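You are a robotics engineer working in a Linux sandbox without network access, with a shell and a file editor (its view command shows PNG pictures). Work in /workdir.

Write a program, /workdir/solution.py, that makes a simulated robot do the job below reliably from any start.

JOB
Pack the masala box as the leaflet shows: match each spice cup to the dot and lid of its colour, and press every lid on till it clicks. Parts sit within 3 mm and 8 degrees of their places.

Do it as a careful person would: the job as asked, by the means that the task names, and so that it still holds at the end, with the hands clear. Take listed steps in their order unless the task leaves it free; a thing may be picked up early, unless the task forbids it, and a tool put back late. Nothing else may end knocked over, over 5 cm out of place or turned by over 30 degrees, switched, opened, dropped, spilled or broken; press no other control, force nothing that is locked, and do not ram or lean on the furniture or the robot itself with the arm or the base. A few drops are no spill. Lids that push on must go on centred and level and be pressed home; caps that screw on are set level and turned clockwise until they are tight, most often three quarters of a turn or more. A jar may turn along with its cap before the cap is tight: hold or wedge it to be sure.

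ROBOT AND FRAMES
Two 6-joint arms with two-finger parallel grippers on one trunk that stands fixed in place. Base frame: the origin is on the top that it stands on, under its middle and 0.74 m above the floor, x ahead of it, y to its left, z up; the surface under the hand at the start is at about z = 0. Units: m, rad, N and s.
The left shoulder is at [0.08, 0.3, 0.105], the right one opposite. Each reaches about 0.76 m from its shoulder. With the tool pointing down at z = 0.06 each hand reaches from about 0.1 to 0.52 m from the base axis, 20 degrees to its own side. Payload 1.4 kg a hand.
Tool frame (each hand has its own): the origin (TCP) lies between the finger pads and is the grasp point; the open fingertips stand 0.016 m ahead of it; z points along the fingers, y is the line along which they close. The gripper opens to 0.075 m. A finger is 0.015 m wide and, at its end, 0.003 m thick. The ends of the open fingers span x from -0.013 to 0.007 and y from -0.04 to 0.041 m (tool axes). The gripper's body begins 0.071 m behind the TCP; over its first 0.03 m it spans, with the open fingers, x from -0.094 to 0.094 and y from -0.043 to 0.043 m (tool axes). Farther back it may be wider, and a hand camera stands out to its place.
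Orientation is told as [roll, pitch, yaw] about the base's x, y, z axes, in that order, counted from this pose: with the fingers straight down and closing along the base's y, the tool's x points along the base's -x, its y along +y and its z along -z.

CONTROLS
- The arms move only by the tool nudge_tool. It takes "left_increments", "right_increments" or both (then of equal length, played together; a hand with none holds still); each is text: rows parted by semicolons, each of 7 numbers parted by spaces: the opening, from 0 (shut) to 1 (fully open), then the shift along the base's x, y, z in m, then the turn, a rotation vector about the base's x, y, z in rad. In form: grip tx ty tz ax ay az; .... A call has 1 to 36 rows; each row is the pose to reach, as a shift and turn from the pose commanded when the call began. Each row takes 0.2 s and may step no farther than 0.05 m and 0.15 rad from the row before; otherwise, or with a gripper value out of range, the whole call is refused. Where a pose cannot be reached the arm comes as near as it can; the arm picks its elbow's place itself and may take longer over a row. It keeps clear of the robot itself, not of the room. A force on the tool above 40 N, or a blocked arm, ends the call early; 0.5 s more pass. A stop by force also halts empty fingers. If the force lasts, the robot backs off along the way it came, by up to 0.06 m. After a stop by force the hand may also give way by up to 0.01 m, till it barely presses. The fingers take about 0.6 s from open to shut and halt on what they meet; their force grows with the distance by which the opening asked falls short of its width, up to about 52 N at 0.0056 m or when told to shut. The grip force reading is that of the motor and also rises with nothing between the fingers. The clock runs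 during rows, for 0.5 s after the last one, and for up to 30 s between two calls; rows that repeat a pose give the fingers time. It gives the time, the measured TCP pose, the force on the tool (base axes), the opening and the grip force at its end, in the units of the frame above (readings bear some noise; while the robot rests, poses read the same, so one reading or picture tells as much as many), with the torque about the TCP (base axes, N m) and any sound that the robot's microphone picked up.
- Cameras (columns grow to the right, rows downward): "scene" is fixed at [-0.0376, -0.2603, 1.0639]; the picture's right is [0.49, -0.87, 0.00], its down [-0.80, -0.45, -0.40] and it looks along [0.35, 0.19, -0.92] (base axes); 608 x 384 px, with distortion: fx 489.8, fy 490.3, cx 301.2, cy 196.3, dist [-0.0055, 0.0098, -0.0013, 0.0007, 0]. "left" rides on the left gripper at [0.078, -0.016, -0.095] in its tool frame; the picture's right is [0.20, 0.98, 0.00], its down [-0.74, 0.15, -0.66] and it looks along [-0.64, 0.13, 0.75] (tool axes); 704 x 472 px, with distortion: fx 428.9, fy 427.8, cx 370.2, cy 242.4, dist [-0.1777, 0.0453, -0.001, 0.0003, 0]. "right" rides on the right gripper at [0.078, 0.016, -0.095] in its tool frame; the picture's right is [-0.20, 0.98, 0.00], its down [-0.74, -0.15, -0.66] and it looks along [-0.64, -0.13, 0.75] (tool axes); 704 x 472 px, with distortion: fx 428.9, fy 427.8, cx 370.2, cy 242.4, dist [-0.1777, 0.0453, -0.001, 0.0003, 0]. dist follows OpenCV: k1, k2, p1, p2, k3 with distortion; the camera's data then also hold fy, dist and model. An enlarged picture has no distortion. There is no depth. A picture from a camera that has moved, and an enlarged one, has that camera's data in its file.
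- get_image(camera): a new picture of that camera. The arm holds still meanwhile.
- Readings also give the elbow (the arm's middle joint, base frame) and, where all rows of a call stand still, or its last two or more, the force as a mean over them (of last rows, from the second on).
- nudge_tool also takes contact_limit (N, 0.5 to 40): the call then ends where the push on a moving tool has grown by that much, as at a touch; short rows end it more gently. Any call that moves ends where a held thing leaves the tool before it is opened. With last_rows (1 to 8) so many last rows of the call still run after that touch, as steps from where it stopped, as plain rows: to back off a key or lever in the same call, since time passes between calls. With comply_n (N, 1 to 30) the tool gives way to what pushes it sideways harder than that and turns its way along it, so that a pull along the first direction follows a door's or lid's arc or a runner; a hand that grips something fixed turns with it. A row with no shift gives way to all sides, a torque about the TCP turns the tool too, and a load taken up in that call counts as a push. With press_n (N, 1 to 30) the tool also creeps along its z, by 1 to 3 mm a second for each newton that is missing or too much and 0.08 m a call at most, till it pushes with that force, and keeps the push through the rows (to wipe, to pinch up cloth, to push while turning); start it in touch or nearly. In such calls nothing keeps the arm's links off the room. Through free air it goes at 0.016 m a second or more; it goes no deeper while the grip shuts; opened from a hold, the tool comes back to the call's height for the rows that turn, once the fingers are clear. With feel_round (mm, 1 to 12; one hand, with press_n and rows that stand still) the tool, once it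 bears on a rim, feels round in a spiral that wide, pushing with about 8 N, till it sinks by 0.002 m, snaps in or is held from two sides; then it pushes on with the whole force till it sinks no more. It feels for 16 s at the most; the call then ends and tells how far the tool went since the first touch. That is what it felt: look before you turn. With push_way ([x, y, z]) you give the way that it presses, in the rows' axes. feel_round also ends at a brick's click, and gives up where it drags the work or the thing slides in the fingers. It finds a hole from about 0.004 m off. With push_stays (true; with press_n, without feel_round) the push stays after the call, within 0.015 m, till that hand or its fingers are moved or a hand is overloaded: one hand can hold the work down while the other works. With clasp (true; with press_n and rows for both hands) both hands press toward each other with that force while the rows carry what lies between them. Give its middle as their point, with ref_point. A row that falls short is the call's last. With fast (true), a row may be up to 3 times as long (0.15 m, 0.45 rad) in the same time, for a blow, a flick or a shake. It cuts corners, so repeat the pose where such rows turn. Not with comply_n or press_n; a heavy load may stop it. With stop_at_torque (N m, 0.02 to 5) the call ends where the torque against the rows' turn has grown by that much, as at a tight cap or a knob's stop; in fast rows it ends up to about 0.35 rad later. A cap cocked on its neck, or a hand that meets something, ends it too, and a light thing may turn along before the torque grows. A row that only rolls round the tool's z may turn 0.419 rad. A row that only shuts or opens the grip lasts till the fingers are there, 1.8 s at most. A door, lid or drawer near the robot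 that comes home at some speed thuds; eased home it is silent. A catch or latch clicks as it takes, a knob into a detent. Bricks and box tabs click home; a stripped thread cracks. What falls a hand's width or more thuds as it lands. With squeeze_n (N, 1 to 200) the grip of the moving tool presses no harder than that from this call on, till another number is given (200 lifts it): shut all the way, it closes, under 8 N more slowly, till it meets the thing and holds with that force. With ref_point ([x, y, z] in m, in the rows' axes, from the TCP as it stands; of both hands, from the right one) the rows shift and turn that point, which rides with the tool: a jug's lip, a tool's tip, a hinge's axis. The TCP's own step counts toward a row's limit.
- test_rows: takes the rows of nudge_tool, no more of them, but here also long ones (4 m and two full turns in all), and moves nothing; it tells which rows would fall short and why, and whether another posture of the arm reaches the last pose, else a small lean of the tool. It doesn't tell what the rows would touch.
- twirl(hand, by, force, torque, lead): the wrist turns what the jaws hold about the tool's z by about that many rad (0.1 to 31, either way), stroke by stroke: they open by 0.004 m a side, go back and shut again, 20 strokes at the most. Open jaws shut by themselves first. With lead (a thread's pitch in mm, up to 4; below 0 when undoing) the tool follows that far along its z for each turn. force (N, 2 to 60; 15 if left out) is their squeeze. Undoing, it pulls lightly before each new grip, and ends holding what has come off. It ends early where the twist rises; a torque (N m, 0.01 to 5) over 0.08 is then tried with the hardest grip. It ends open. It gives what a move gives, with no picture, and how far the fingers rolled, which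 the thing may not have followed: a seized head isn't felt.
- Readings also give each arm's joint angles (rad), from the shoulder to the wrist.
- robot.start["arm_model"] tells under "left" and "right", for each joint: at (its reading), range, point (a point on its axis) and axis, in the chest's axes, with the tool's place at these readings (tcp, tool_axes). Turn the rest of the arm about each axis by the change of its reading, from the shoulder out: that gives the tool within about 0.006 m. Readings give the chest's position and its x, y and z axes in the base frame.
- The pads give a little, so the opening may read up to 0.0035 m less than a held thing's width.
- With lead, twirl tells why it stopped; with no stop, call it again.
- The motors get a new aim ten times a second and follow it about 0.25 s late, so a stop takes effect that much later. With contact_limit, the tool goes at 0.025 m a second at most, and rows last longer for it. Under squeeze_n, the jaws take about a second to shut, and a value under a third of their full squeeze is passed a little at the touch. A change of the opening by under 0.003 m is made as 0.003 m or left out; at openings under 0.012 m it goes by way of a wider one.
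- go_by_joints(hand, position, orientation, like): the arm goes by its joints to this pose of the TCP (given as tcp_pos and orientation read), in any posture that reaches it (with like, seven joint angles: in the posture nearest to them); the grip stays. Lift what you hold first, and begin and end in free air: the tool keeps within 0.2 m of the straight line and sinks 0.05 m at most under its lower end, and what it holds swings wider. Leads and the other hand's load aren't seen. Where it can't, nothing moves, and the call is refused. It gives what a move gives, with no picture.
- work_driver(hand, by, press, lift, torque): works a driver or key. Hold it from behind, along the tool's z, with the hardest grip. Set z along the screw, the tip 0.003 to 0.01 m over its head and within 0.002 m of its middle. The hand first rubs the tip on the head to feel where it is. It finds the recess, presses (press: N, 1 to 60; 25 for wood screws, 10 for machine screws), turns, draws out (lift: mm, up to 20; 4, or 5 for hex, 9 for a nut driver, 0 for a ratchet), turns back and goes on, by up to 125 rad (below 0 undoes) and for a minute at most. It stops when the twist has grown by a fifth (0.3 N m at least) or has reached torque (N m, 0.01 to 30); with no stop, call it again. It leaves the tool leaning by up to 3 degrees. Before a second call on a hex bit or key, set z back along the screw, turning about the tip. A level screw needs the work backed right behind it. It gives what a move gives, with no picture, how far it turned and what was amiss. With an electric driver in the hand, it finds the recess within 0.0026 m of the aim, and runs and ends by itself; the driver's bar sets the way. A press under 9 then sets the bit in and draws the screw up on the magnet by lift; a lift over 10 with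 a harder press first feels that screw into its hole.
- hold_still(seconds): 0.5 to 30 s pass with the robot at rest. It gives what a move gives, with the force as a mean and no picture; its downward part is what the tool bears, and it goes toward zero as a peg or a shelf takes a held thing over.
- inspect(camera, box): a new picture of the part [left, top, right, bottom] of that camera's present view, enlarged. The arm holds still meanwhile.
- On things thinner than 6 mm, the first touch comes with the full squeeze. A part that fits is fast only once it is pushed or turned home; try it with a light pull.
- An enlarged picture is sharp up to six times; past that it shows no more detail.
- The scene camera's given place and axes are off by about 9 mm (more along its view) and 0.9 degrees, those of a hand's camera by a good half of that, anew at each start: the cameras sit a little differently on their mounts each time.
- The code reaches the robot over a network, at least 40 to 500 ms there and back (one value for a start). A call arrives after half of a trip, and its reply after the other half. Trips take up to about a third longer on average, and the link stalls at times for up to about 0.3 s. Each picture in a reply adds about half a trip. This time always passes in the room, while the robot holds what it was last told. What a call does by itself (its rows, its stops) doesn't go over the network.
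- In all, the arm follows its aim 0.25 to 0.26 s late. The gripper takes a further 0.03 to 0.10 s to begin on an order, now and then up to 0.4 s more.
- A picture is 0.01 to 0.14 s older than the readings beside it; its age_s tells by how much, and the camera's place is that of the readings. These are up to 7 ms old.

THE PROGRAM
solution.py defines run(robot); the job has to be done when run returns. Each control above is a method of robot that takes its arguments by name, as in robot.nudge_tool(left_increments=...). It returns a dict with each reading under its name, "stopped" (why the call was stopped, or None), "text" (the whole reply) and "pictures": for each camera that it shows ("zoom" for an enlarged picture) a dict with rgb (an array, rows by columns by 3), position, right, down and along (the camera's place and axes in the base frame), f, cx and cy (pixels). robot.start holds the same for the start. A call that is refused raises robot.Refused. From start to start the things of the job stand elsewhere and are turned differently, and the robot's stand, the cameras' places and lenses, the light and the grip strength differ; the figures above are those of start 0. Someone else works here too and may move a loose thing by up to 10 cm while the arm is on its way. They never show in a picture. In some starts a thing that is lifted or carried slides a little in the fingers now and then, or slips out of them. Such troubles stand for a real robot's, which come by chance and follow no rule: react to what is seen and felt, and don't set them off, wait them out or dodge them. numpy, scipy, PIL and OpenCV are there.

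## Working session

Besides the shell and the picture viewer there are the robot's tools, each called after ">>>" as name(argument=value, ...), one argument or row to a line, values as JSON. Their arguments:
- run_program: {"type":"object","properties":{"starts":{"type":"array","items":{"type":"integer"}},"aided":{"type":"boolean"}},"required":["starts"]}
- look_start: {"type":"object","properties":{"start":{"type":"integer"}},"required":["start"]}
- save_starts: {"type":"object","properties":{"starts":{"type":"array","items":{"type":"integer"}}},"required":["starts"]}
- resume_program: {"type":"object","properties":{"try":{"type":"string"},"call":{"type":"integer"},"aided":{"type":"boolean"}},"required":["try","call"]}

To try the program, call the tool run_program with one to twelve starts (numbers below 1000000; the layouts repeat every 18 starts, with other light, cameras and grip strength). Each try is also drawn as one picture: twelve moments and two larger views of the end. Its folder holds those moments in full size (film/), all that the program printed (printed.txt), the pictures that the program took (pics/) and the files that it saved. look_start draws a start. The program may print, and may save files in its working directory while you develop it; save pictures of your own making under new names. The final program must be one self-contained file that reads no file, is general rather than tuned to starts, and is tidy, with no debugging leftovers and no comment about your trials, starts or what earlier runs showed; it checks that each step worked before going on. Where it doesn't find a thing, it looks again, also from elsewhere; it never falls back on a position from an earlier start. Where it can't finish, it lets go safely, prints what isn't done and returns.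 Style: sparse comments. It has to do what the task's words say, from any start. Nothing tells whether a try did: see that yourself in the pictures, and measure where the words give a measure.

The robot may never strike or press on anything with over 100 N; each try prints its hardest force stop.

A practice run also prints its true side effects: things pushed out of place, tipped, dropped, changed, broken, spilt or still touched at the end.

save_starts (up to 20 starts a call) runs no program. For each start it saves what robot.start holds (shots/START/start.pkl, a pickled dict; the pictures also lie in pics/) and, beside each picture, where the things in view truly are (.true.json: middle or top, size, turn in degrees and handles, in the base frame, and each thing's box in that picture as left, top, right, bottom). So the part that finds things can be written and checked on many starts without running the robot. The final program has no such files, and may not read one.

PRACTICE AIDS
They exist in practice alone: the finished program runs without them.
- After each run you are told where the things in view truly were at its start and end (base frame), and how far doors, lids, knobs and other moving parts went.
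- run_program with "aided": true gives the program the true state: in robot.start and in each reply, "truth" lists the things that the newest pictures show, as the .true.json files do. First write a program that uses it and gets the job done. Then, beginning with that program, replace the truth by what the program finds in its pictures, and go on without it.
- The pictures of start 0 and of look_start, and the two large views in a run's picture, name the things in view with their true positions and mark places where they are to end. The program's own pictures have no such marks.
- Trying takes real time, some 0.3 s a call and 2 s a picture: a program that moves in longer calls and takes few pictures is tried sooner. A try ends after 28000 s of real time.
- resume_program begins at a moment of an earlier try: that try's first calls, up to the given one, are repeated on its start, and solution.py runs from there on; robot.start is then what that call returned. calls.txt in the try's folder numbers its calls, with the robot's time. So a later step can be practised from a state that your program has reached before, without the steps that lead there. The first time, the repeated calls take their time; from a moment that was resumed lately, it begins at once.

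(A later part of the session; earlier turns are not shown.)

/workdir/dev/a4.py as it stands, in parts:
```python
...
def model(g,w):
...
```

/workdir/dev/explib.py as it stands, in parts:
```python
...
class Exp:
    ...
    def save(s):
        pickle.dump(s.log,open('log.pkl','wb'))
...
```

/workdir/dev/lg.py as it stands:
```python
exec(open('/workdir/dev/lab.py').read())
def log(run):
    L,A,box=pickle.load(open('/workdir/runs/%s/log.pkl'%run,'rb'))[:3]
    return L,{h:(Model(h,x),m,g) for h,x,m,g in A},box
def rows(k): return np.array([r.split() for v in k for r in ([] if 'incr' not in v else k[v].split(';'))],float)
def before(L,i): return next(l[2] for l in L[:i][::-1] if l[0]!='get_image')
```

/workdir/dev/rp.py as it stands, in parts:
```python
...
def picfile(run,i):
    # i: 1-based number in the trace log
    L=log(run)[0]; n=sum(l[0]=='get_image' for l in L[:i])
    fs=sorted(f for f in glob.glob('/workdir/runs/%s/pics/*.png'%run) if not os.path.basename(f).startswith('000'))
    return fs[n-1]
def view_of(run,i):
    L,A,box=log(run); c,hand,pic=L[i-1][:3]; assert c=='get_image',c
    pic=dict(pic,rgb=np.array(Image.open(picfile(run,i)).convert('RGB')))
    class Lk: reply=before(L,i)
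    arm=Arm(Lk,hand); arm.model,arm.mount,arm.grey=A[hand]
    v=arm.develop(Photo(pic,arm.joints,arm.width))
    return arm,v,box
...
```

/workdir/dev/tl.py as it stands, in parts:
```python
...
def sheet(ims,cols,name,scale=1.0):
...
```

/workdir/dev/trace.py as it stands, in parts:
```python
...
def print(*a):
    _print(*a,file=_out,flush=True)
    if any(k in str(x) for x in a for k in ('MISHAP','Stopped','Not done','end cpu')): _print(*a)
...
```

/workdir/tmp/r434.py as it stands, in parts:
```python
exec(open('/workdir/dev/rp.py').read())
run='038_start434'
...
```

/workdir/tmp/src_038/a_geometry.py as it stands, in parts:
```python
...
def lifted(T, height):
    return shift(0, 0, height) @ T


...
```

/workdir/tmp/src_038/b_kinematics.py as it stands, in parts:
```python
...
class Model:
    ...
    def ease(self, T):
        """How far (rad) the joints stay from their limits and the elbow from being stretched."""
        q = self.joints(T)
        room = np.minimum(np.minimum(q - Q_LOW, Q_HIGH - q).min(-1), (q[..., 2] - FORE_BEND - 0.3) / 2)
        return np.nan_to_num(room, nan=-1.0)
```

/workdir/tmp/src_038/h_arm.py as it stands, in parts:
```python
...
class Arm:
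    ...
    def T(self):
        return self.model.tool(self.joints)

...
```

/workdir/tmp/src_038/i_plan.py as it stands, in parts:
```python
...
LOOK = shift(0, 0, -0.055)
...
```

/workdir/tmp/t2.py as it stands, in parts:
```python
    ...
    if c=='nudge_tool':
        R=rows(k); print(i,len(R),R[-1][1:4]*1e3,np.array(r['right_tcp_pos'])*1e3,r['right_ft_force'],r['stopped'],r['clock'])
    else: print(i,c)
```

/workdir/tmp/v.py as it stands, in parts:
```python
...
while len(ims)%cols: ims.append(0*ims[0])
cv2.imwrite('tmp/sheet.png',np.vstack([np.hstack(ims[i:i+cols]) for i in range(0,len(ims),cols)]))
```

>>> run_program(
  starts=[446,447,448,449,450,451,452,453,454,455,456,457],
)

```text
start 446: the program ran to its end; ended at 632 s after 451 calls; force stops 0; side effects: none; picture: runs/040_start446/film.png
truly, at the start (base frame, m): turmeric cup middle [0.495, 0.1, 0.03], turned -90.0 degrees; chilli cup middle [0.343, 0.27, 0.03], turned 80.0 degrees; fennel cup middle [0.521, 0.226, 0.03], turned -4.0 degrees; salt cup middle [0.4, 0.1, 0.03], turned -90.0 degrees; mustard cup middle [0.502, 0.345, 0.026], turned 44.0 degrees; cumin cup middle [0.326, 0.173, 0.03], turned -111.0 degrees; coriander cup middle [0.4, 0.19, 0.03], turned -90.0 degrees; spice spoon middle [0.271, -0.43, 0.059], turned -90.0 degrees; spice cup lid middle [0.237, -0.072, 0.025], turned -163.0 degrees; spice cup lid middle [0.237, 0.184, 0.025], turned -85.0 degrees; spice cup lid middle [0.224, -0.345, 0.025], turned 52.0 degrees; spice cup lid middle [0.247, -0.164, 0.025], turned 13.0 degrees; spice cup lid middle [0.207, 0.321, 0.02], turned 100.0 degrees; spice cup lid middle [0.321, 0.083, 0.025], turned -104.0 degrees; masala box lid middle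 [0.449, -0.456, 0.04], turned -168.0 degrees; masala box middle [0.43, -0.084, 0.032], turned -90.0 degrees
truly, at the end (base frame, m): turmeric cup middle [0.431, -0.071, 0.034], turned -110.0 degrees; chilli cup middle [0.432, -0.134, 0.034], turned 27.0 degrees; fennel cup middle [0.486, -0.101, 0.034], turned -134.0 degrees; salt cup middle [0.486, -0.039, 0.034], turned -86.0 degrees; mustard cup middle [0.432, -0.007, 0.034], turned -57.0 degrees; cumin cup middle [0.376, -0.039, 0.034], turned -109.0 degrees; coriander cup middle [0.377, -0.102, 0.034], turned -174.0 degrees; spice spoon middle [0.431, -0.191, 0.063], turned -89.0 degrees; spice cup lid middle [0.431, -0.071, 0.058], turned 178.0 degrees; spice cup lid middle [0.432, -0.133, 0.058], turned -129.0 degrees; spice cup lid middle [0.486, -0.101, 0.058], turned -79.0 degrees; spice cup lid middle [0.486, -0.039, 0.058], turned 134.0 degrees; spice cup lid middle [0.432, -0.007, 0.058], turned 41.0 degrees; spice cup lid middle [0.376, -0.039, 0.058], turned 105.0 degrees; spice cup lid middle [0.377, -0.102, 0.058], turned -127.0 degrees; masala box lid middle [0.431, -0.07, 0.073], turned -115.0 degrees
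 632.4 end cpu 104 pics 104 calls 434 packed 16

start 447: the program ran to its end; ended at 664 s after 454 calls; force stops 0; side effects: none; picture: runs/040_start447/film.png
truly, at the start (base frame, m): turmeric cup middle [0.482, 0.011, 0.03], turned 138.0 degrees; chilli cup middle [0.332, 0.015, 0.03], turned -93.0 degrees; fennel cup middle [0.475, 0.156, 0.03], turned 154.0 degrees; salt cup middle [0.4, 0.0, 0.03], turned -90.0 degrees; mustard cup middle [0.21, 0.123, 0.027], turned 5.0 degrees; cumin cup middle [0.257, -0.003, 0.03], turned -80.0 degrees; coriander cup middle [0.4, 0.09, 0.03], turned -90.0 degrees; spice cup lid middle [0.265, -0.17, 0.025], turned -90.0 degrees; spice cup lid middle [0.309, 0.111, 0.025], turned 131.0 degrees; spice cup lid middle [0.367, -0.357, 0.025], turned -73.0 degrees; spice cup lid middle [0.265, -0.26, 0.025], turned -90.0 degrees; spice cup lid middle [0.244, 0.238, 0.022], turned -158.0 degrees; spice cup lid middle [0.25, -0.09, 0.025], turned 111.0 degrees; masala box lid middle [0.432, -0.538, 0.042], turned -5.0 degrees; masala box middle [0.43, -0.184, 0.032], turned -90.0 degrees; spice parts board middle [0.38, -0.17, 0.017], turned -90.0 degrees
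truly, at the end (base frame, m): turmeric cup middle [0.431, -0.17, 0.034], turned 121.0 degrees; chilli cup middle [0.431, -0.233, 0.034], turned -51.0 degrees; fennel cup middle [0.486, -0.201, 0.034], turned 18.0 degrees; salt cup middle [0.486, -0.139, 0.034], turned -88.0 degrees; cumin cup middle [0.377, -0.138, 0.034], turned -140.0 degrees; coriander cup middle [0.377, -0.201, 0.034], turned -112.0 degrees; spice spoon middle [0.431, -0.291, 0.063], turned -89.0 degrees; spice cup lid middle [0.431, -0.17, 0.058], turned -102.0 degrees; spice cup lid middle [0.431, -0.233, 0.058], turned 93.0 degrees; spice cup lid middle [0.486, -0.201, 0.058], turned -50.0 degrees; spice cup lid middle [0.486, -0.139, 0.058], turned -12.0 degrees; spice cup lid middle [0.432, -0.107, 0.058], turned -74.0 degrees; spice cup lid middle [0.377, -0.138, 0.058], turned 172.0 degrees; spice cup lid middle [0.377, -0.201, 0.058], turned 82.0 degrees; masala box lid middle [0.431, -0.17, 0.073], turned 47.0 degrees; spice parts board middle [0.38, -0.17, 0.017], turned -90.0 degrees
 375.2 #232 MISHAP ('lid', 'red') the grasp missed
 664.2 end cpu 102 pics 106 calls 435 packed 16

start 448: the program ran to its end; ended at 662 s after 451 calls; force stops 0; side effects: none; picture: runs/040_start448/film.png
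truly, at the start (base frame, m): turmeric cup middle [0.495, 0.1, 0.03], turned -90.0 degrees; chilli cup middle [0.41, 0.302, 0.03], turned 26.0 degrees; fennel cup middle [0.549, 0.2, 0.027], turned 63.0 degrees; salt cup middle [0.417, 0.097, 0.03], turned -179.0 degrees; mustard cup middle [0.535, 0.323, 0.03], turned -80.0 degrees; coriander cup middle [0.413, 0.201, 0.03], turned 43.0 degrees; spice spoon middle [0.271, -0.43, 0.059], turned -90.0 degrees; spice cup lid middle [0.246, -0.143, 0.025], turned 114.0 degrees; spice cup lid middle [0.214, -0.238, 0.024], turned -98.0 degrees; spice cup lid middle [0.303, -0.27, 0.025], turned 163.0 degrees; spice cup lid middle [0.215, -0.457, 0.021], turned -160.0 degrees; spice cup lid middle [0.287, 0.264, 0.025], turned -178.0 degrees; spice cup lid middle [0.229, 0.043, 0.025], turned 168.0 degrees; masala box lid middle [0.464, -0.417, 0.041], turned 177.0 degrees; masala box middle [0.43, -0.084, 0.032], turned -90.0 degrees; spice parts board middle [0.38, -0.07, 0.017], turned -90.0 degrees
truly, at the end (base frame, m): turmeric cup middle [0.432, -0.071, 0.034], turned -112.0 degrees; chilli cup middle [0.432, -0.133, 0.034], turned -35.0 degrees; fennel cup middle [0.485, -0.103, 0.034], turned -70.0 degrees; salt cup middle [0.487, -0.039, 0.034], turned -174.0 degrees; mustard cup middle [0.432, -0.007, 0.034], turned -152.0 degrees; cumin cup middle [0.377, -0.038, 0.034], turned -59.0 degrees; coriander cup middle [0.377, -0.102, 0.034], turned -45.0 degrees; spice spoon middle [0.433, -0.191, 0.063], turned -89.0 degrees; spice cup lid middle [0.432, -0.071, 0.058], turned 105.0 degrees; spice cup lid middle [0.432, -0.133, 0.058], turned 60.0 degrees; spice cup lid middle [0.485, -0.103, 0.058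], turned 45.0 degrees; spice cup lid middle [0.487, -0.039, 0.058], turned -175.0 degrees; spice cup lid middle [0.432, -0.007, 0.058], turned -87.0 degrees; spice cup lid middle [0.377, -0.038, 0.058], turned 142.0 degrees; spice cup lid middle [0.377, -0.102, 0.058], turned 138.0 degrees; masala box lid middle [0.431, -0.07, 0.073], turned -134.0 degrees
 662.4 end cpu 98 pics 104 calls 434 packed 16

start 449: the program ran to its end; ended at 668 s after 429 calls; force stops 0; side effects: none; picture: runs/040_start449/film.png
truly, at the start (base frame, m): turmeric cup middle [0.495, 0.1, 0.03], turned -90.0 degrees; chilli cup middle [0.37, 0.315, 0.03], turned -77.0 degrees; fennel cup middle [0.503, 0.201, 0.03], turned 110.0 degrees; salt cup middle [0.412, 0.121, 0.03], turned -173.0 degrees; mustard cup middle [0.419, 0.221, 0.03], turned -82.0 degrees; cumin cup middle [0.305, 0.1, 0.03], turned -90.0 degrees; coriander cup middle [0.328, 0.188, 0.03], turned 7.0 degrees; spice spoon middle [0.271, -0.43, 0.059], turned -90.0 degrees; spice cup lid middle [0.208, 0.003, 0.022], turned 85.0 degrees; spice cup lid middle [0.221, 0.189, 0.025], turned -108.0 degrees; spice cup lid middle [0.395, -0.265, 0.025], turned -162.0 degrees; spice cup lid middle [0.287, -0.256, 0.025], turned 157.0 degrees; spice cup lid middle [0.284, 0.32, 0.025], turned -82.0 degrees; spice cup lid middle [0.269, -0.159, 0.025], turned 53.0 degrees; masala box lid middle [0.448, -0.438, 0.041], turned -5.0 degrees; masala box middle [0.43, -0.084, 0.032], turned -90.0 degrees
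truly, at the end (base frame, m): turmeric cup middle [0.432, -0.069, 0.034], turned -111.0 degrees; chilli cup middle [0.432, -0.133, 0.034], turned -149.0 degrees; fennel cup middle [0.486, -0.101, 0.034], turned -22.0 degrees; salt cup middle [0.487, -0.038, 0.034], turned -171.0 degrees; mustard cup middle [0.432, -0.007, 0.034], turned -139.0 degrees; cumin cup middle [0.378, -0.038, 0.034], turned -60.0 degrees; coriander cup middle [0.377, -0.101, 0.034], turned -22.0 degrees; spice spoon middle [0.432, -0.191, 0.063], turned -90.0 degrees; spice cup lid middle [0.432, -0.069, 0.058], turned 51.0 degrees; spice cup lid middle [0.432, -0.133, 0.058], turned -154.0 degrees; spice cup lid middle [0.486, -0.101, 0.058], turned -143.0 degrees; spice cup lid middle [0.487, -0.038, 0.058], turned -27.0 degrees; spice cup lid middle [0.432, -0.007, 0.058], turned -176.0 degrees; spice cup lid middle [0.378, -0.038, 0.058], turned -136.0 degrees; spice cup lid middle [0.377, -0.101, 0.058], turned 49.0 degrees; masala box lid middle [0.431, -0.07, 0.073], turned 48.0 degrees
 667.5 end cpu 91 pics 100 calls 412 packed 16

start 450: the program ran to its end; ended at 663 s after 443 calls; force stops 0; side effects: none; picture: runs/040_start450/film.png
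truly, at the start (base frame, m): turmeric cup middle [0.495, 0.119, 0.03], turned -111.0 degrees; chilli cup middle [0.354, 0.342, 0.026], turned 5.0 degrees; fennel cup middle [0.303, 0.238, 0.03], turned 50.0 degrees; salt cup middle [0.402, 0.075, 0.03], turned 14.0 degrees; mustard cup middle [0.534, 0.294, 0.03], turned -78.0 degrees; cumin cup middle [0.486, 0.22, 0.03], turned 98.0 degrees; coriander cup middle [0.205, 0.335, 0.025], turned 128.0 degrees; spice spoon middle [0.271, -0.43, 0.059], turned -90.0 degrees; spice cup lid middle [0.265, -0.07, 0.025], turned -90.0 degrees; spice cup lid middle [0.223, 0.141, 0.025], turned -78.0 degrees; spice cup lid middle [0.26, -0.21, 0.025], turned -131.0 degrees; spice cup lid middle [0.214, -0.405, 0.024], turned -172.0 degrees; spice cup lid middle [0.32, 0.093, 0.025], turned -172.0 degrees; spice cup lid middle [0.214, 0.237, 0.024], turned 101.0 degrees; spice cup lid middle [0.265, 0.018, 0.025], turned -90.0 degrees; masala box lid middle [0.428, -0.35, 0.042], turned -90.0 degrees
truly, at the end (base frame, m): turmeric cup middle [0.43, -0.069, 0.034], turned -133.0 degrees; chilli cup middle [0.431, -0.132, 0.034], turned -114.0 degrees; salt cup middle [0.485, -0.037, 0.034], turned -4.0 degrees; mustard cup middle [0.431, -0.007, 0.034], turned -143.0 degrees; cumin cup middle [0.377, -0.038, 0.034], turned 114.0 degrees; coriander cup middle [0.376, -0.1, 0.034], turned -57.0 degrees; spice spoon middle [0.271, -0.43, 0.059], turned -90.0 degrees; spice cup lid middle [0.43, -0.069, 0.058], turned -108.0 degrees; spice cup lid middle [0.431, -0.132, 0.058], turned -119.0 degrees; spice cup lid middle [0.485, -0.1, 0.058], turned -130.0 degrees; spice cup lid middle [0.485, -0.037, 0.058], turned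 -165.0 degrees; spice cup lid middle [0.431, -0.007, 0.059], turned 166.0 degrees; spice cup lid middle [0.214, 0.237, 0.024], turned 101.0 degrees; spice cup lid middle [0.265, 0.018, 0.025], turned -90.0 degrees; masala box lid middle [0.428, -0.35, 0.042], turned -90.0 degrees
 178.6 #104 MISHAP ('cup', 'green') it slipped out of the fingers
 330.6 #208 MISHAP ('cup', 'blue') it slipped out of the fingers
 581.0 #382 MISHAP ('lid', 'black') the grasp missed
 614.2 #401 MISHAP ('lid', 'black') it slipped out of the fingers
 663.0 #426 MISHAP ('lid', 'black') it is not where it was
 663.0 #426 MISHAP ('lid', 'black') a pose is out of reach
 663.0 #426 MISHAP ('lid', 'black') a pose is out of reach
 663.0 #426 MISHAP ('lid', 'black') a pose is out of reach
 663.0 #426 MISHAP ('lid', 'black') a pose is out of reach
 663.0 #426 MISHAP ('lid', 'black') a pose is out of reach
 663.0 #426 MISHAP ('lid', 'black') a pose is out of reach
 663.0 #426 MISHAP ('lid', 'black') a pose is out of reach
 663.0 #426 MISHAP ('lid', 'black') a pose is out of reach
 663.0 #426 MISHAP ('lid', 'black') a pose is out of reach
 663.0 #426 MISHAP ('lid', 'black') a pose is out of reach
 663.0 #426 MISHAP ('lid', 'black') a pose is out of reach
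 663.0 #426 MISHAP ('lid', 'black') a pose is out of reach
 663.0 #426 MISHAP ('lid', 'black') a pose is out of reach
 663.0 #426 MISHAP ('lid', 'black') a pose is out of reach
 663.0 #426 MISHAP ('lid', 'black') a pose is out of reach
 663.0 #426 MISHAP ('lid', 'black') a pose is out of reach
 663.0 #426 MISHAP ('lid', 'black') a pose is out of reach
 663.0 #426 MISHAP ('lid', 'black') a pose is out of reach
 663.0 #426 MISHAP ('lid', 'black') a pose is out of reach
 663.0 #426 MISHAP ('lid', 'black') a pose is out of reach
 663.0 #426 MISHAP ('lid', 'black') a pose is out of reach
 663.0 #426 MISHAP ('lid', 'black') a pose is out of reach
Not done: the black lid, the blue lid, the orange lid, the glass lid, the spoon. Stopped because of the black lid: a pose is out of reach; the blue lid: a pose is out of reach; the orange lid: a pose is out of reach.
 663.0 #426 MISHAP ('lid', 'black') a pose is out of reach
 663.0 #426 MISHAP ('lid', 'black') a pose is out of reach
 663.0 #426 MISHAP ('lid', 'black') a pose is out of reach
Not done: the hands are not clear, as a pose is out of reach.
 663.0 end cpu 107 pics 104 calls 426 packed 11

start 451: the program ran to its end; ended at 763 s after 484 calls; force stops 0; side effects: none; picture: runs/040_start451/film.png
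truly, at the start (base frame, m): turmeric cup middle [0.495, 0.0, 0.03], turned -90.0 degrees; chilli cup middle [0.4, 0.221, 0.03], turned 170.0 degrees; fennel cup middle [0.495, 0.09, 0.03], turned -90.0 degrees; salt cup middle [0.42, 0.007, 0.03], turned 30.0 degrees; mustard cup middle [0.539, 0.228, 0.03], turned 103.0 degrees; cumin cup middle [0.305, 0.0, 0.03], turned -90.0 degrees; coriander cup middle [0.405, 0.138, 0.03], turned 67.0 degrees; spice spoon middle [0.271, -0.53, 0.059], turned -90.0 degrees; spice cup lid middle [0.215, 0.001, 0.024], turned 61.0 degrees; spice cup lid middle [0.29, 0.09, 0.025], turned -90.0 degrees; spice cup lid middle [0.243, -0.346, 0.025], turned 180.0 degrees; spice cup lid middle [0.267, -0.465, 0.025], turned -90.0 degrees; spice cup lid middle [0.244, 0.185, 0.025], turned 57.0 degrees; spice cup lid middle [0.277, -0.114, 0.025], turned 31.0 degrees; masala box lid middle [0.428, -0.45, 0.042], turned -90.0 degrees; masala box middle [0.43, -0.184, 0.032], turned -90.0 degrees
truly, at the end (base frame, m): turmeric cup middle [0.432, -0.169, 0.034], turned -133.0 degrees; chilli cup middle [0.431, -0.232, 0.034], turned 114.0 degrees; fennel cup middle [0.486, -0.202, 0.034], turned 137.0 degrees; salt cup middle [0.486, -0.138, 0.034], turned 30.0 degrees; mustard cup middle [0.432, -0.107, 0.034], turned 33.0 degrees; spice spoon middle [0.432, -0.29, 0.063], turned -89.0 degrees; spice cup lid middle [0.432, -0.169, 0.058], turned 13.0 degrees; spice cup lid middle [0.431, -0.232, 0.058], turned -138.0 degrees; spice cup lid middle [0.486, -0.202, 0.058], turned -143.0 degrees; spice cup lid middle [0.486, -0.138, 0.058], turned -73.0 degrees; spice cup lid middle [0.432, -0.107, 0.058], turned -74.0 degrees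; spice cup lid middle [0.377, -0.137, 0.058], turned 14.0 degrees; spice cup lid middle [0.377, -0.2, 0.058], turned 10.0 degrees; masala box lid middle [0.431, -0.17, 0.073], turned -49.0 degrees; spice parts board middle [0.38, -0.17, 0.017], turned -90.0 degrees; masala box middle [0.431, -0.184, 0.032], turned -90.0 degrees
 119.2 #47 MISHAP ('cup', 'yellow') the hand does not get there
 763.3 end cpu 105 pics 109 calls 465 packed 16

start 452: the program ran to its end; ended at 806 s after 489 calls; force stops 0; side effects: none; picture: runs/040_start452/film.png
truly, at the start (base frame, m): turmeric cup middle [0.45, 0.129, 0.03], turned 11.0 degrees; chilli cup middle [0.341, 0.393, 0.026], turned -153.0 degrees; fennel cup middle [0.433, 0.219, 0.03], turned 79.0 degrees; salt cup middle [0.363, 0.138, 0.03], turned 89.0 degrees; mustard cup middle [0.472, 0.302, 0.03], turned -134.0 degrees; cumin cup middle [0.16, 0.241, 0.027], turned 4.0 degrees; coriander cup middle [0.252, 0.258, 0.03], turned 169.0 degrees; spice spoon middle [0.221, -0.38, 0.059], turned -90.0 degrees; spice cup lid middle [0.186, -0.013, 0.025], turned -11.0 degrees; spice cup lid middle [0.172, 0.161, 0.025], turned 176.0 degrees; spice cup lid middle [0.157, -0.21, 0.021], turned -143.0 degrees; spice cup lid middle [0.19, -0.312, 0.025], turned -2.0 degrees; spice cup lid middle [0.215, -0.11, 0.025], turned -90.0 degrees; spice cup lid middle [0.187, 0.366, 0.024], turned -42.0 degrees; spice cup lid middle [0.215, 0.068, 0.025], turned -90.0 degrees; masala box lid middle [0.378, -0.3, 0.042], turned -90.0 degrees
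truly, at the end (base frame, m): turmeric cup middle [0.382, -0.021, 0.034], turned -54.0 degrees; chilli cup middle [0.382, -0.084, 0.034], turned 66.0 degrees; fennel cup middle [0.436, -0.053, 0.034], turned 81.0 degrees; salt cup middle [0.436, 0.01, 0.034], turned 84.0 degrees; mustard cup middle [0.382, 0.042, 0.034], turned 158.0 degrees; cumin cup middle [0.327, 0.011, 0.034], turned 19.0 degrees; coriander cup middle [0.327, -0.052, 0.034], turned -148.0 degrees; spice spoon middle [0.382, -0.142, 0.063], turned -90.0 degrees; spice cup lid middle [0.382, -0.021, 0.058], turned 12.0 degrees; spice cup lid middle [0.382, -0.084, 0.058], turned 135.0 degrees; spice cup lid middle [0.436, -0.053, 0.058], turned -1.0 degrees; spice cup lid middle [0.436, 0.01, 0.058], turned 41.0 degrees; spice cup lid middle [0.382, 0.042, 0.058], turned -59.0 degrees; spice cup lid middle [0.327, 0.011, 0.058], turned -74.0 degrees; spice cup lid middle [0.327, -0.052, 0.058], turned -87.0 degrees; masala box lid middle [0.381, -0.02, 0.073], turned -49.0 degrees
 384.2 #210 MISHAP ('cup', 'orange') it slipped out of the fingers
 551.1 #313 MISHAP ('lid', 'white') the robot is in its own way
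 805.7 end cpu 103 pics 113 calls 469 packed 16

start 453: the program ran to its end; ended at 685 s after 472 calls; force stops 0; side effects: none; picture: runs/040_start453/film.png
truly, at the start (base frame, m): turmeric cup middle [0.495, 0.15, 0.03], turned -90.0 degrees; chilli cup middle [0.204, 0.387, 0.025], turned 92.0 degrees; fennel cup middle [0.549, 0.316, 0.027], turned -167.0 degrees; salt cup middle [0.4, 0.15, 0.03], turned -90.0 degrees; mustard cup middle [0.285, 0.379, 0.03], turned -77.0 degrees; cumin cup middle [0.408, 0.375, 0.03], turned -87.0 degrees; coriander cup middle [0.4, 0.24, 0.03], turned -90.0 degrees; spice spoon middle [0.271, -0.38, 0.059], turned -90.0 degrees; spice cup lid middle [0.265, -0.02, 0.025], turned -90.0 degrees; spice cup lid middle [0.206, 0.181, 0.021], turned 60.0 degrees; spice cup lid middle [0.244, -0.258, 0.025], turned 78.0 degrees; spice cup lid middle [0.21, -0.39, 0.022], turned -18.0 degrees; spice cup lid middle [0.374, -0.208, 0.025], turned -79.0 degrees; spice cup lid middle [0.305, 0.236, 0.025], turned -95.0 degrees; spice cup lid middle [0.207, 0.089, 0.021], turned -10.0 degrees; masala box lid middle [0.409, -0.399, 0.042], turned 94.0 degrees
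truly, at the end (base frame, m): turmeric cup middle [0.433, -0.02, 0.034], turned -112.0 degrees; chilli cup middle [0.432, -0.081, 0.034], turned -102.0 degrees; fennel cup middle [0.486, -0.05, 0.034], turned 79.0 degrees; salt cup middle [0.487, 0.013, 0.034], turned -86.0 degrees; mustard cup middle [0.433, 0.044, 0.034], turned -163.0 degrees; cumin cup middle [0.378, 0.013, 0.034], turned -104.0 degrees; coriander cup middle [0.377, -0.05, 0.034], turned -80.0 degrees; spice spoon middle [0.432, -0.141, 0.063], turned -90.0 degrees; spice cup lid middle [0.433, -0.02, 0.058], turned -106.0 degrees; spice cup lid middle [0.432, -0.081, 0.058], turned 16.0 degrees; spice cup lid middle [0.486, -0.05, 0.058], turned 113.0 degrees; spice cup lid middle [0.487, 0.013, 0.058], turned 141.0 degrees; spice cup lid middle [0.433, 0.044, 0.058], turned -52.0 degrees; spice cup lid middle [0.378, 0.013, 0.058], turned -123.0 degrees; spice cup lid middle [0.377, -0.05, 0.058], turned -42.0 degrees; masala box lid middle [0.432, -0.019, 0.073], turned 147.0 degrees
 141.5 #70 MISHAP ('cup', 'red') it is not where it was
 684.9 end cpu 90 pics 105 calls 455 packed 16

start 454: the program ran to its end; ended at 687 s after 474 calls; force stops 0; side effects: none; picture: runs/040_start454/film.png
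truly, at the start (base frame, m): turmeric cup middle [0.479, 0.091, 0.03], turned -170.0 degrees; chilli cup middle [0.421, 0.327, 0.03], turned -94.0 degrees; fennel cup middle [0.495, 0.19, 0.03], turned -90.0 degrees; salt cup middle [0.4, 0.1, 0.03], turned -90.0 degrees; mustard cup middle [0.528, 0.259, 0.03], turned 8.0 degrees; cumin cup middle [0.298, 0.157, 0.03], turned 89.0 degrees; coriander cup middle [0.21, 0.106, 0.027], turned 121.0 degrees; spice spoon middle [0.271, -0.43, 0.059], turned -90.0 degrees; spice cup lid middle [0.267, -0.047, 0.025], turned -93.0 degrees; spice cup lid middle [0.401, 0.19, 0.025], turned -44.0 degrees; spice cup lid middle [0.214, -0.241, 0.023], turned -160.0 degrees; spice cup lid middle [0.265, -0.16, 0.025], turned -90.0 degrees; spice cup lid middle [0.273, 0.336, 0.024], turned -58.0 degrees; spice cup lid middle [0.206, 0.239, 0.021], turned 20.0 degrees; masala box lid middle [0.463, -0.449, 0.04], turned -162.0 degrees; masala box middle [0.43, -0.084, 0.032], turned -90.0 degrees
truly, at the end (base frame, m): turmeric cup middle [0.431, -0.069, 0.034], turned 172.0 degrees; chilli cup middle [0.431, -0.133, 0.034], turned -159.0 degrees; fennel cup middle [0.486, -0.102, 0.034], turned -179.0 degrees; salt cup middle [0.487, -0.039, 0.034], turned -88.0 degrees; mustard cup middle [0.431, -0.006, 0.034], turned -57.0 degrees; coriander cup middle [0.377, -0.1, 0.034], turned 151.0 degrees; spice spoon middle [0.432, -0.191, 0.063], turned -89.0 degrees; spice cup lid middle [0.431, -0.069, 0.058], turned -113.0 degrees; spice cup lid middle [0.431, -0.133, 0.058], turned -111.0 degrees; spice cup lid middle [0.486, -0.102, 0.058], turned -10.0 degrees; spice cup lid middle [0.487, -0.039, 0.058], turned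 117.0 degrees; spice cup lid middle [0.431, -0.006, 0.058], turned -87.0 degrees; spice cup lid middle [0.377, -0.038, 0.058], turned -119.0 degrees; spice cup lid middle [0.377, -0.1, 0.058], turned -53.0 degrees; masala box lid middle [0.431, -0.07, 0.073], turned -110.0 degrees; spice parts board middle [0.38, -0.07, 0.017], turned -90.0 degrees
 686.7 end cpu 93 pics 109 calls 455 packed 16

start 455: the program ran to its end; ended at 754 s after 498 calls; force stops 0; side effects: none; picture: runs/040_start455/film.png
truly, at the start (base frame, m): turmeric cup middle [0.495, 0.05, 0.03], turned -90.0 degrees; chilli cup middle [0.433, 0.257, 0.03], turned -50.0 degrees; fennel cup middle [0.204, 0.113, 0.025], turned -141.0 degrees; salt cup middle [0.413, 0.056, 0.03], turned 115.0 degrees; mustard cup middle [0.538, 0.256, 0.03], turned 5.0 degrees; cumin cup middle [0.319, 0.122, 0.03], turned 107.0 degrees; coriander cup middle [0.4, 0.14, 0.03], turned -90.0 degrees; spice spoon middle [0.271, -0.48, 0.059], turned -90.0 degrees; spice cup lid middle [0.265, -0.12, 0.025], turned -90.0 degrees; spice cup lid middle [0.503, 0.16, 0.025], turned -16.0 degrees; spice cup lid middle [0.265, -0.3, 0.025], turned -90.0 degrees; spice cup lid middle [0.21, -0.521, 0.019], turned 91.0 degrees; spice cup lid middle [0.265, -0.21, 0.025], turned -90.0 degrees; spice cup lid middle [0.247, 0.208, 0.025], turned -89.0 degrees; spice cup lid middle [0.278, -0.011, 0.025], turned 100.0 degrees; masala box lid middle [0.428, -0.4, 0.042], turned -90.0 degrees
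truly, at the end (base frame, m): turmeric cup middle [0.431, -0.119, 0.034], turned -109.0 degrees; chilli cup middle [0.431, -0.182, 0.034], turned -119.0 degrees; fennel cup middle [0.486, -0.151, 0.034], turned 165.0 degrees; salt cup middle [0.486, -0.088, 0.034], turned 115.0 degrees; mustard cup middle [0.432, -0.057, 0.034], turned -48.0 degrees; cumin cup middle [0.377, -0.089, 0.034], turned 42.0 degrees; coriander cup middle [0.377, -0.152, 0.034], turned -117.0 degrees; spice spoon middle [0.431, -0.241, 0.063], turned -88.0 degrees; spice cup lid middle [0.431, -0.119, 0.058], turned -107.0 degrees; spice cup lid middle [0.431, -0.182, 0.058], turned -64.0 degrees; spice cup lid middle [0.486, -0.151, 0.058], turned -59.0 degrees; spice cup lid middle [0.486, -0.088, 0.058], turned 172.0 degrees; spice cup lid middle [0.432, -0.057, 0.058], turned -81.0 degrees; spice cup lid middle [0.377, -0.089, 0.058], turned -132.0 degrees; spice cup lid middle [0.377, -0.152, 0.058], turned 71.0 degrees; masala box lid middle [0.431, -0.12, 0.073], turned -48.0 degrees
 103.8 #41 MISHAP ('cup', 'yellow') the hand does not get there
 282.0 #158 MISHAP ('cup', 'black') it slipped out of the fingers
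 304.7 #171 MISHAP ('cup', 'black') it slipped out of the fingers
 754.3 end cpu 113 pics 117 calls 476 packed 16

start 456: the program ran to its end; ended at 705 s after 447 calls; force stops 0; side effects: none; picture: runs/040_start456/film.png
truly, at the start (base frame, m): turmeric cup middle [0.445, 0.05, 0.03], turned -90.0 degrees; chilli cup middle [0.35, 0.23, 0.03], turned -90.0 degrees; fennel cup middle [0.445, 0.14, 0.03], turned -90.0 degrees; salt cup middle [0.35, 0.05, 0.03], turned -90.0 degrees; mustard cup middle [0.456, 0.275, 0.03], turned -141.0 degrees; cumin cup middle [0.255, 0.05, 0.03], turned -90.0 degrees; coriander cup middle [0.377, 0.157, 0.03], turned 97.0 degrees; spice cup lid middle [0.215, -0.12, 0.025], turned -90.0 degrees; spice cup lid middle [0.217, 0.135, 0.025], turned 106.0 degrees; spice cup lid middle [0.215, -0.3, 0.025], turned -90.0 degrees; spice cup lid middle [0.222, -0.384, 0.025], turned 8.0 degrees; spice cup lid middle [0.217, -0.199, 0.025], turned 77.0 degrees; spice cup lid middle [0.242, 0.272, 0.025], turned 124.0 degrees; spice cup lid middle [0.159, -0.014, 0.022], turned -32.0 degrees; masala box lid middle [0.378, -0.4, 0.042], turned -90.0 degrees; masala box middle [0.38, -0.134, 0.032], turned -90.0 degrees
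truly, at the end (base frame, m): turmeric cup middle [0.381, -0.121, 0.034], turned -109.0 degrees; chilli cup middle [0.381, -0.184, 0.034], turned -143.0 degrees; fennel cup middle [0.436, -0.152, 0.034], turned 118.0 degrees; salt cup middle [0.435, -0.088, 0.034], turned -102.0 degrees; mustard cup middle [0.38, -0.057, 0.034], turned 153.0 degrees; cumin cup middle [0.326, -0.088, 0.034], turned -43.0 degrees; coriander cup middle [0.327, -0.152, 0.034], turned 73.0 degrees; spice spoon middle [0.381, -0.241, 0.063], turned -90.0 degrees; spice cup lid middle [0.381, -0.121, 0.058], turned -108.0 degrees; spice cup lid middle [0.381, -0.184, 0.058], turned 57.0 degrees; spice cup lid middle [0.436, -0.152, 0.058], turned -39.0 degrees; spice cup lid middle [0.435, -0.088, 0.058], turned 24.0 degrees; spice cup lid middle [0.38, -0.057, 0.058], turned 90.0 degrees; spice cup lid middle [0.326, -0.088, 0.058], turned 53.0 degrees; spice cup lid middle [0.327, -0.152, 0.058], turned -49.0 degrees; masala box lid middle [0.381, -0.12, 0.073], turned -44.0 degrees
 704.6 end cpu 94 pics 100 calls 430 packed 16

start 457: the program ran to its end; ended at 749 s after 444 calls; force stops 0; side effects: none; picture: runs/040_start457/film.png
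truly, at the start (base frame, m): turmeric cup middle [0.495, 0.0, 0.03], turned -90.0 degrees; chilli cup middle [0.356, 0.226, 0.03], turned -2.0 degrees; fennel cup middle [0.52, 0.136, 0.03], turned 75.0 degrees; salt cup middle [0.412, -0.01, 0.03], turned -163.0 degrees; mustard cup middle [0.533, 0.246, 0.025], turned 22.0 degrees; cumin cup middle [0.224, 0.064, 0.03], turned 1.0 degrees; coriander cup middle [0.207, 0.192, 0.026], turned 95.0 degrees; spice spoon middle [0.271, -0.53, 0.059], turned -90.0 degrees; spice cup lid middle [0.207, -0.162, 0.021], turned -47.0 degrees; spice cup lid middle [0.304, 0.124, 0.025], turned 171.0 degrees; spice cup lid middle [0.231, -0.407, 0.025], turned 28.0 degrees; spice cup lid middle [0.207, -0.496, 0.021], turned -98.0 degrees; spice cup lid middle [0.215, -0.269, 0.024], turned -64.0 degrees; spice cup lid middle [0.411, 0.095, 0.025], turned 22.0 degrees; spice cup lid middle [0.209, -0.021, 0.022], turned 16.0 degrees; masala box lid middle [0.456, -0.546, 0.04], turned 24.0 degrees
truly, at the end (base frame, m): turmeric cup middle [0.432, -0.169, 0.034], turned -106.0 degrees; chilli cup middle [0.432, -0.232, 0.034], turned -19.0 degrees; fennel cup middle [0.487, -0.201, 0.034], turned -25.0 degrees; salt cup middle [0.487, -0.138, 0.034], turned -162.0 degrees; mustard cup middle [0.433, -0.107, 0.034], turned 2.0 degrees; spice spoon middle [0.431, -0.291, 0.063], turned -89.0 degrees; spice cup lid middle [0.432, -0.169, 0.058], turned -50.0 degrees; spice cup lid middle [0.432, -0.232, 0.058], turned 120.0 degrees; spice cup lid middle [0.487, -0.201, 0.058], turned 85.0 degrees; spice cup lid middle [0.487, -0.138, 0.058], turned -14.0 degrees; spice cup lid middle [0.433, -0.107, 0.058], turned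 -5.0 degrees; spice cup lid middle [0.378, -0.137, 0.058], turned 0.0 degrees; spice cup lid middle [0.377, -0.2, 0.058], turned -29.0 degrees; masala box lid middle [0.432, -0.17, 0.073], turned 76.0 degrees; spice parts board middle [0.38, -0.17, 0.017], turned -90.0 degrees; masala box middle [0.431, -0.184, 0.032], turned -90.0 degrees
 749.0 end cpu 94 pics 107 calls 425 packed 16
```

```bash
cd /workdir; grep -n "PLAN ('lid', 'black')" runs/040_start450/trace.txt | head -2; n=$(grep -n "PLAN ('lid', 'black')" runs/040_start450/trace.txt | head -1 | cut -d: -f1); sed -n "$n,\$p" runs/040_start450/trace.txt | cut -c1-200 | head -56; echo; grep -n -B6 -A6 "grasp missed" runs/040_start447/trace.txt | cut -c1-170
```

```text
206: 570.2 PLAN ('lid', 'black') [314.8  91.   12.2] t0 1.6 right [13.  0. 57.] None
212: 586.2 PLAN ('lid', 'black') [314.1  91.5  14. ] t0 1.6 left [ 13.   0. -39.] None
 570.2 PLAN ('lid', 'black') [314.8  91.   12.2] t0 1.6 right [13.  0. 57.] None
 572.3 #376 observe ('lid', 'black') ('q0.64 s1.00 p0.67', [314.1, 91.5, 14.0], 0)
 579.1 #381   settled [ 0.3  0.9 -0.3] [ 2.  -1.6 -0.5]
 581.0 #382 {'squeeze_n': 40} None [] [-1.1 -4.3 -0.6] w 0.0 0.2
 581.0 #382 MISHAP ('lid', 'black') the grasp missed
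 586.2 box q0.64 s0.95 p0.49 4 [-2.4  2.9  0.9 -0.3 -1.4  0.8]
 586.2 PLAN ('lid', 'black') [314.1  91.5  14. ] t0 1.6 left [ 13.   0. -39.] None
 593.0 #389 observe ('lid', 'black') ('q0.50 s0.76 p0.34', [358.9, 64.5, 11.5], 1)
 593.0 PLAN ('lid', 'black') [359.   64.2  11.5] t0 1.5 right [13.  0. 51.] None
 603.3 #393 observe ('lid', 'black') ('q0.63 s1.00 p0.67', [360.0, 63.1, 13.4], 0)
 608.7 #397   settled [ 0.1 -0.6  0.4] [ 1.   0.4 -0.5]
 610.5 #398 {'squeeze_n': 40} None [] [2.4 3.1 1.9] w 13.7 33.3
 611.8 #400 load lid q0.61 s0.77 p0.46 pt [ 0.5 -0.1  0.6] lean [13.3 -0.3] w 13.7
 614.2 #401 MISHAP ('lid', 'black') it slipped out of the fingers
 618.2 box q0.65 s0.94 p0.48 6 [-2.3  2.  -3.4  1.1 -1.   1.1]
 621.1 #407 observe ('lid', 'black') None
 623.9 #409 observe ('lid', 'black') None
 628.5 #411 observe ('lid', 'black') None
 631.5 #413 observe ('lid', 'black') None
 642.9 #417 observe ('lid', 'black') None
 648.0 #419 observe ('lid', 'black') None
 654.9 #422 observe ('lid', 'black') None
 657.9 #424 observe ('lid', 'black') ('q0.60 s1.00 p0.46', [287.9, -637.8, 12.9], 30)
 657.9 PLAN ('lid', 'black') [ 287.9 -637.8   12.9] t30 5.2 right [ 26.   0. -56.] None
 663.0 #426 observe ('lid', 'black') None
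 663.0 #426 MISHAP ('lid', 'black') it is not where it was
 663.0 #426 MISHAP ('lid', 'black') a pose is out of reach
 663.0 #426 MISHAP ('lid', 'black') a pose is out of reach
 663.0 #426 MISHAP ('lid', 'black') a pose is out of reach
 663.0 #426 MISHAP ('lid', 'black') a pose is out of reach
 663.0 #426 MISHAP ('lid', 'black') a pose is out of reach
 663.0 #426 MISHAP ('lid', 'black') a pose is out of reach
 663.0 #426 MISHAP ('lid', 'black') a pose is out of reach
 663.0 #426 MISHAP ('lid', 'black') a pose is out of reach
 663.0 #426 MISHAP ('lid', 'black') a pose is out of reach
 663.0 #426 MISHAP ('lid', 'black') a pose is out of reach
 663.0 #426 MISHAP ('lid', 'black') a pose is out of reach
 663.0 #426 MISHAP ('lid', 'black') a pose is out of reach
 663.0 #426 MISHAP ('lid', 'black') a pose is out of reach
 663.0 #426 MISHAP ('lid', 'black') a pose is out of reach
 663.0 #426 MISHAP ('lid', 'black') a pose is out of reach
 663.0 #426 MISHAP ('lid', 'black') a pose is out of reach
 663.0 #426 MISHAP ('lid', 'black') a pose is out of reach
 663.0 #426 MISHAP ('lid', 'black') a pose is out of reach
 663.0 #426 MISHAP ('lid', 'black') a pose is out of reach
 663.0 #426 MISHAP ('lid', 'black') a pose is out of reach
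 663.0 #426 MISHAP ('lid', 'black') a pose is out of reach
 663.0 #426 MISHAP ('lid', 'black') a pose is out of reach
Not done: the black lid, the blue lid, the orange lid, the glass lid, the spoon. Stopped because of the black lid: a pose is out of reach; the blue lid: a pose is out of reach; the orange lid: a pose 
 663.0 #426 MISHAP ('lid', 'black') a pose is out of reach
 663.0 #426 MISHAP ('lid', 'black') a pose is out of reach
 663.0 #426 MISHAP ('lid', 'black') a pose is out of reach
Not done: the hands are not clear, as a pose is out of reach.
 663.0 end cpu 107 pics 104 calls 426 packed 11

125- 365.9 box q0.74 s0.41 p0.27 8 [-2.8 -1.1  0.5  0.5  0.1  0.6]
126- 365.9 #226 SITS ('lid', 'yellow') q0.73 s1.00 p0.88 [-0.4 -0.7 -0. ] tilt [-0.2  0.1  0. ]
127- 365.9 PLAN ('lid', 'red') [314.8 108.5  11.3] t0 1.3 right [13.  0. 58.] None
128- 368.9 #228 observe ('lid', 'red') ('q0.74 s1.00 p0.93', [316.6, 109.0, 11.3], 0)
129- 373.2 #231   settled [-0.4  0.2  0.1] [-0.7 -0.2  0.3]
130- 375.2 #232 {'squeeze_n': 40} None [] [0.7 0.8 1.3] w 0.0 17.2
131: 375.2 #232 MISHAP ('lid', 'red') the grasp missed
132- 381.1 box q0.71 s0.88 p0.62 9 [-0.1 -1.6  1.8 -0.5  2.2  0.3]
133- 381.1 PLAN ('lid', 'red') [316.7 109.   11.3] t0 1.6 right [13.  0. 88.] None
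134- 384.6 #238 observe ('lid', 'red') ('q0.75 s0.41 p0.36', [367.6, 38.9, 10.8], 0)
135- 384.6 PLAN ('lid', 'red') [367.7  39.   10.8] t0 1.2 right [13.  0. 48.] None
136- 387.4 #240 observe ('lid', 'red') ('q0.74 s1.00 p0.93', [367.3, 37.2, 12.1], 0)
137- 391.6 #243   settled [ 0.   0.2 -0.7] [ 1.7 -1.5 -0.4]
```

View /workdir/runs/040_start450/film.png

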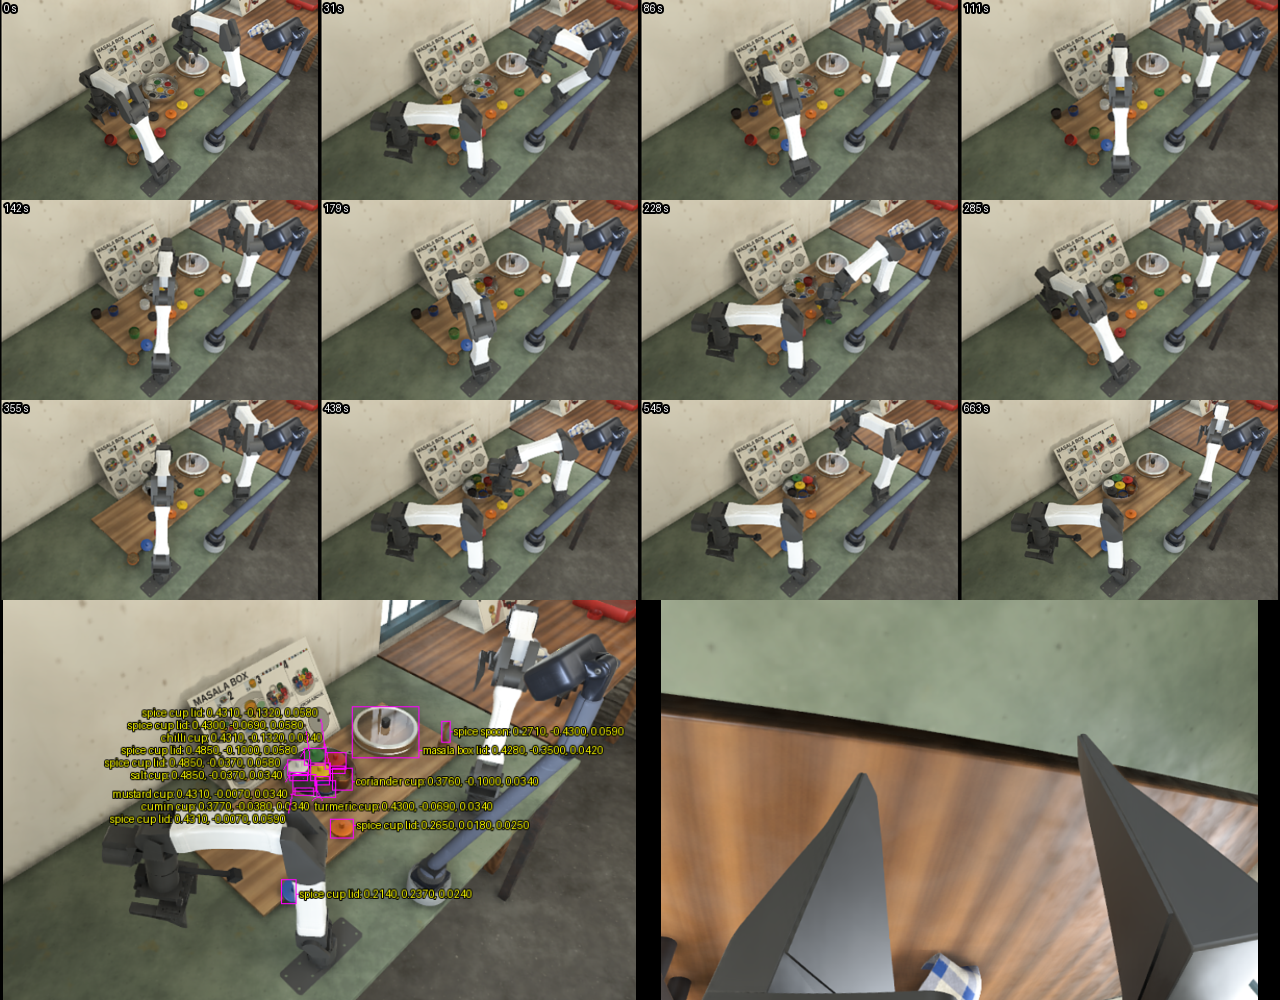

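```bash
cd /workdir && python - <<'EOF'
exec(open('/workdir/dev/rp.py').read())
run='040_start450'
L,A,box=log(run)
print(box[:3,3]); print(L[400][2]['right_tcp_pos'],L[400][2]['stopped'],L[400][2]['text'][-300:])
arm,v,_=view_of(run,426)
print(arm.T,arm.joints,arm.model.ease(arm.T),[arm.model.ease(lifted(arm.T,h)) for h in (.01,.02,.04)],arm.model.ease(arm.T@LOOK))
ims=[]
for i in (400,405,407,409,411,424):
    if L[i-1][0]!='get_image': print('no',i); continue
    arm,v,_=view_of(run,i); im=v.rgb.copy()
    cv2.putText(im,str(i),(5,20),0,.7,(255,255,0),2); ims.append(im)
while len(ims)<6: ims.append(0*ims[0])
Image.fromarray(np.vstack([np.hstack(ims[:3]),np.hstack(ims[3:])])).save('tmp/sheet.png')
EOF
```

```text
[ 0.42 -0.07  0.01]
[0.4249, -0.0061, 0.1071] None 145
right_grasp_force: 0.0
right_joint angles: [0.665, 0.805, 0.0, 0.752, 1.346, 1.536, 0.003]
right_elbow: [0.225, -0.17, 0.288]
right joints allow a turn about the tool's z of: [2.094, -2.094]
chest position: [-0.0002, 0.0001, 0.1049]
chest axes: [[1.0, 0.0, 0.0], [0.0, 1.0, 0.0], [0.0, 0.0, 1.0]]
[[-0.5   0.83  0.23  0.27]
 [ 0.87  0.48  0.13 -0.66]
 [-0.    0.27 -0.96  0.09]
 [ 0.    0.    0.    1.  ]] [-1.13  0.84  0.79  1.52  1.29 -0.06] 0.015734265659657742 [np.float64(-0.03626300434558316), np.float64(-0.09468867876738551), np.float64(-0.26786742067174996)] -1.0
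```

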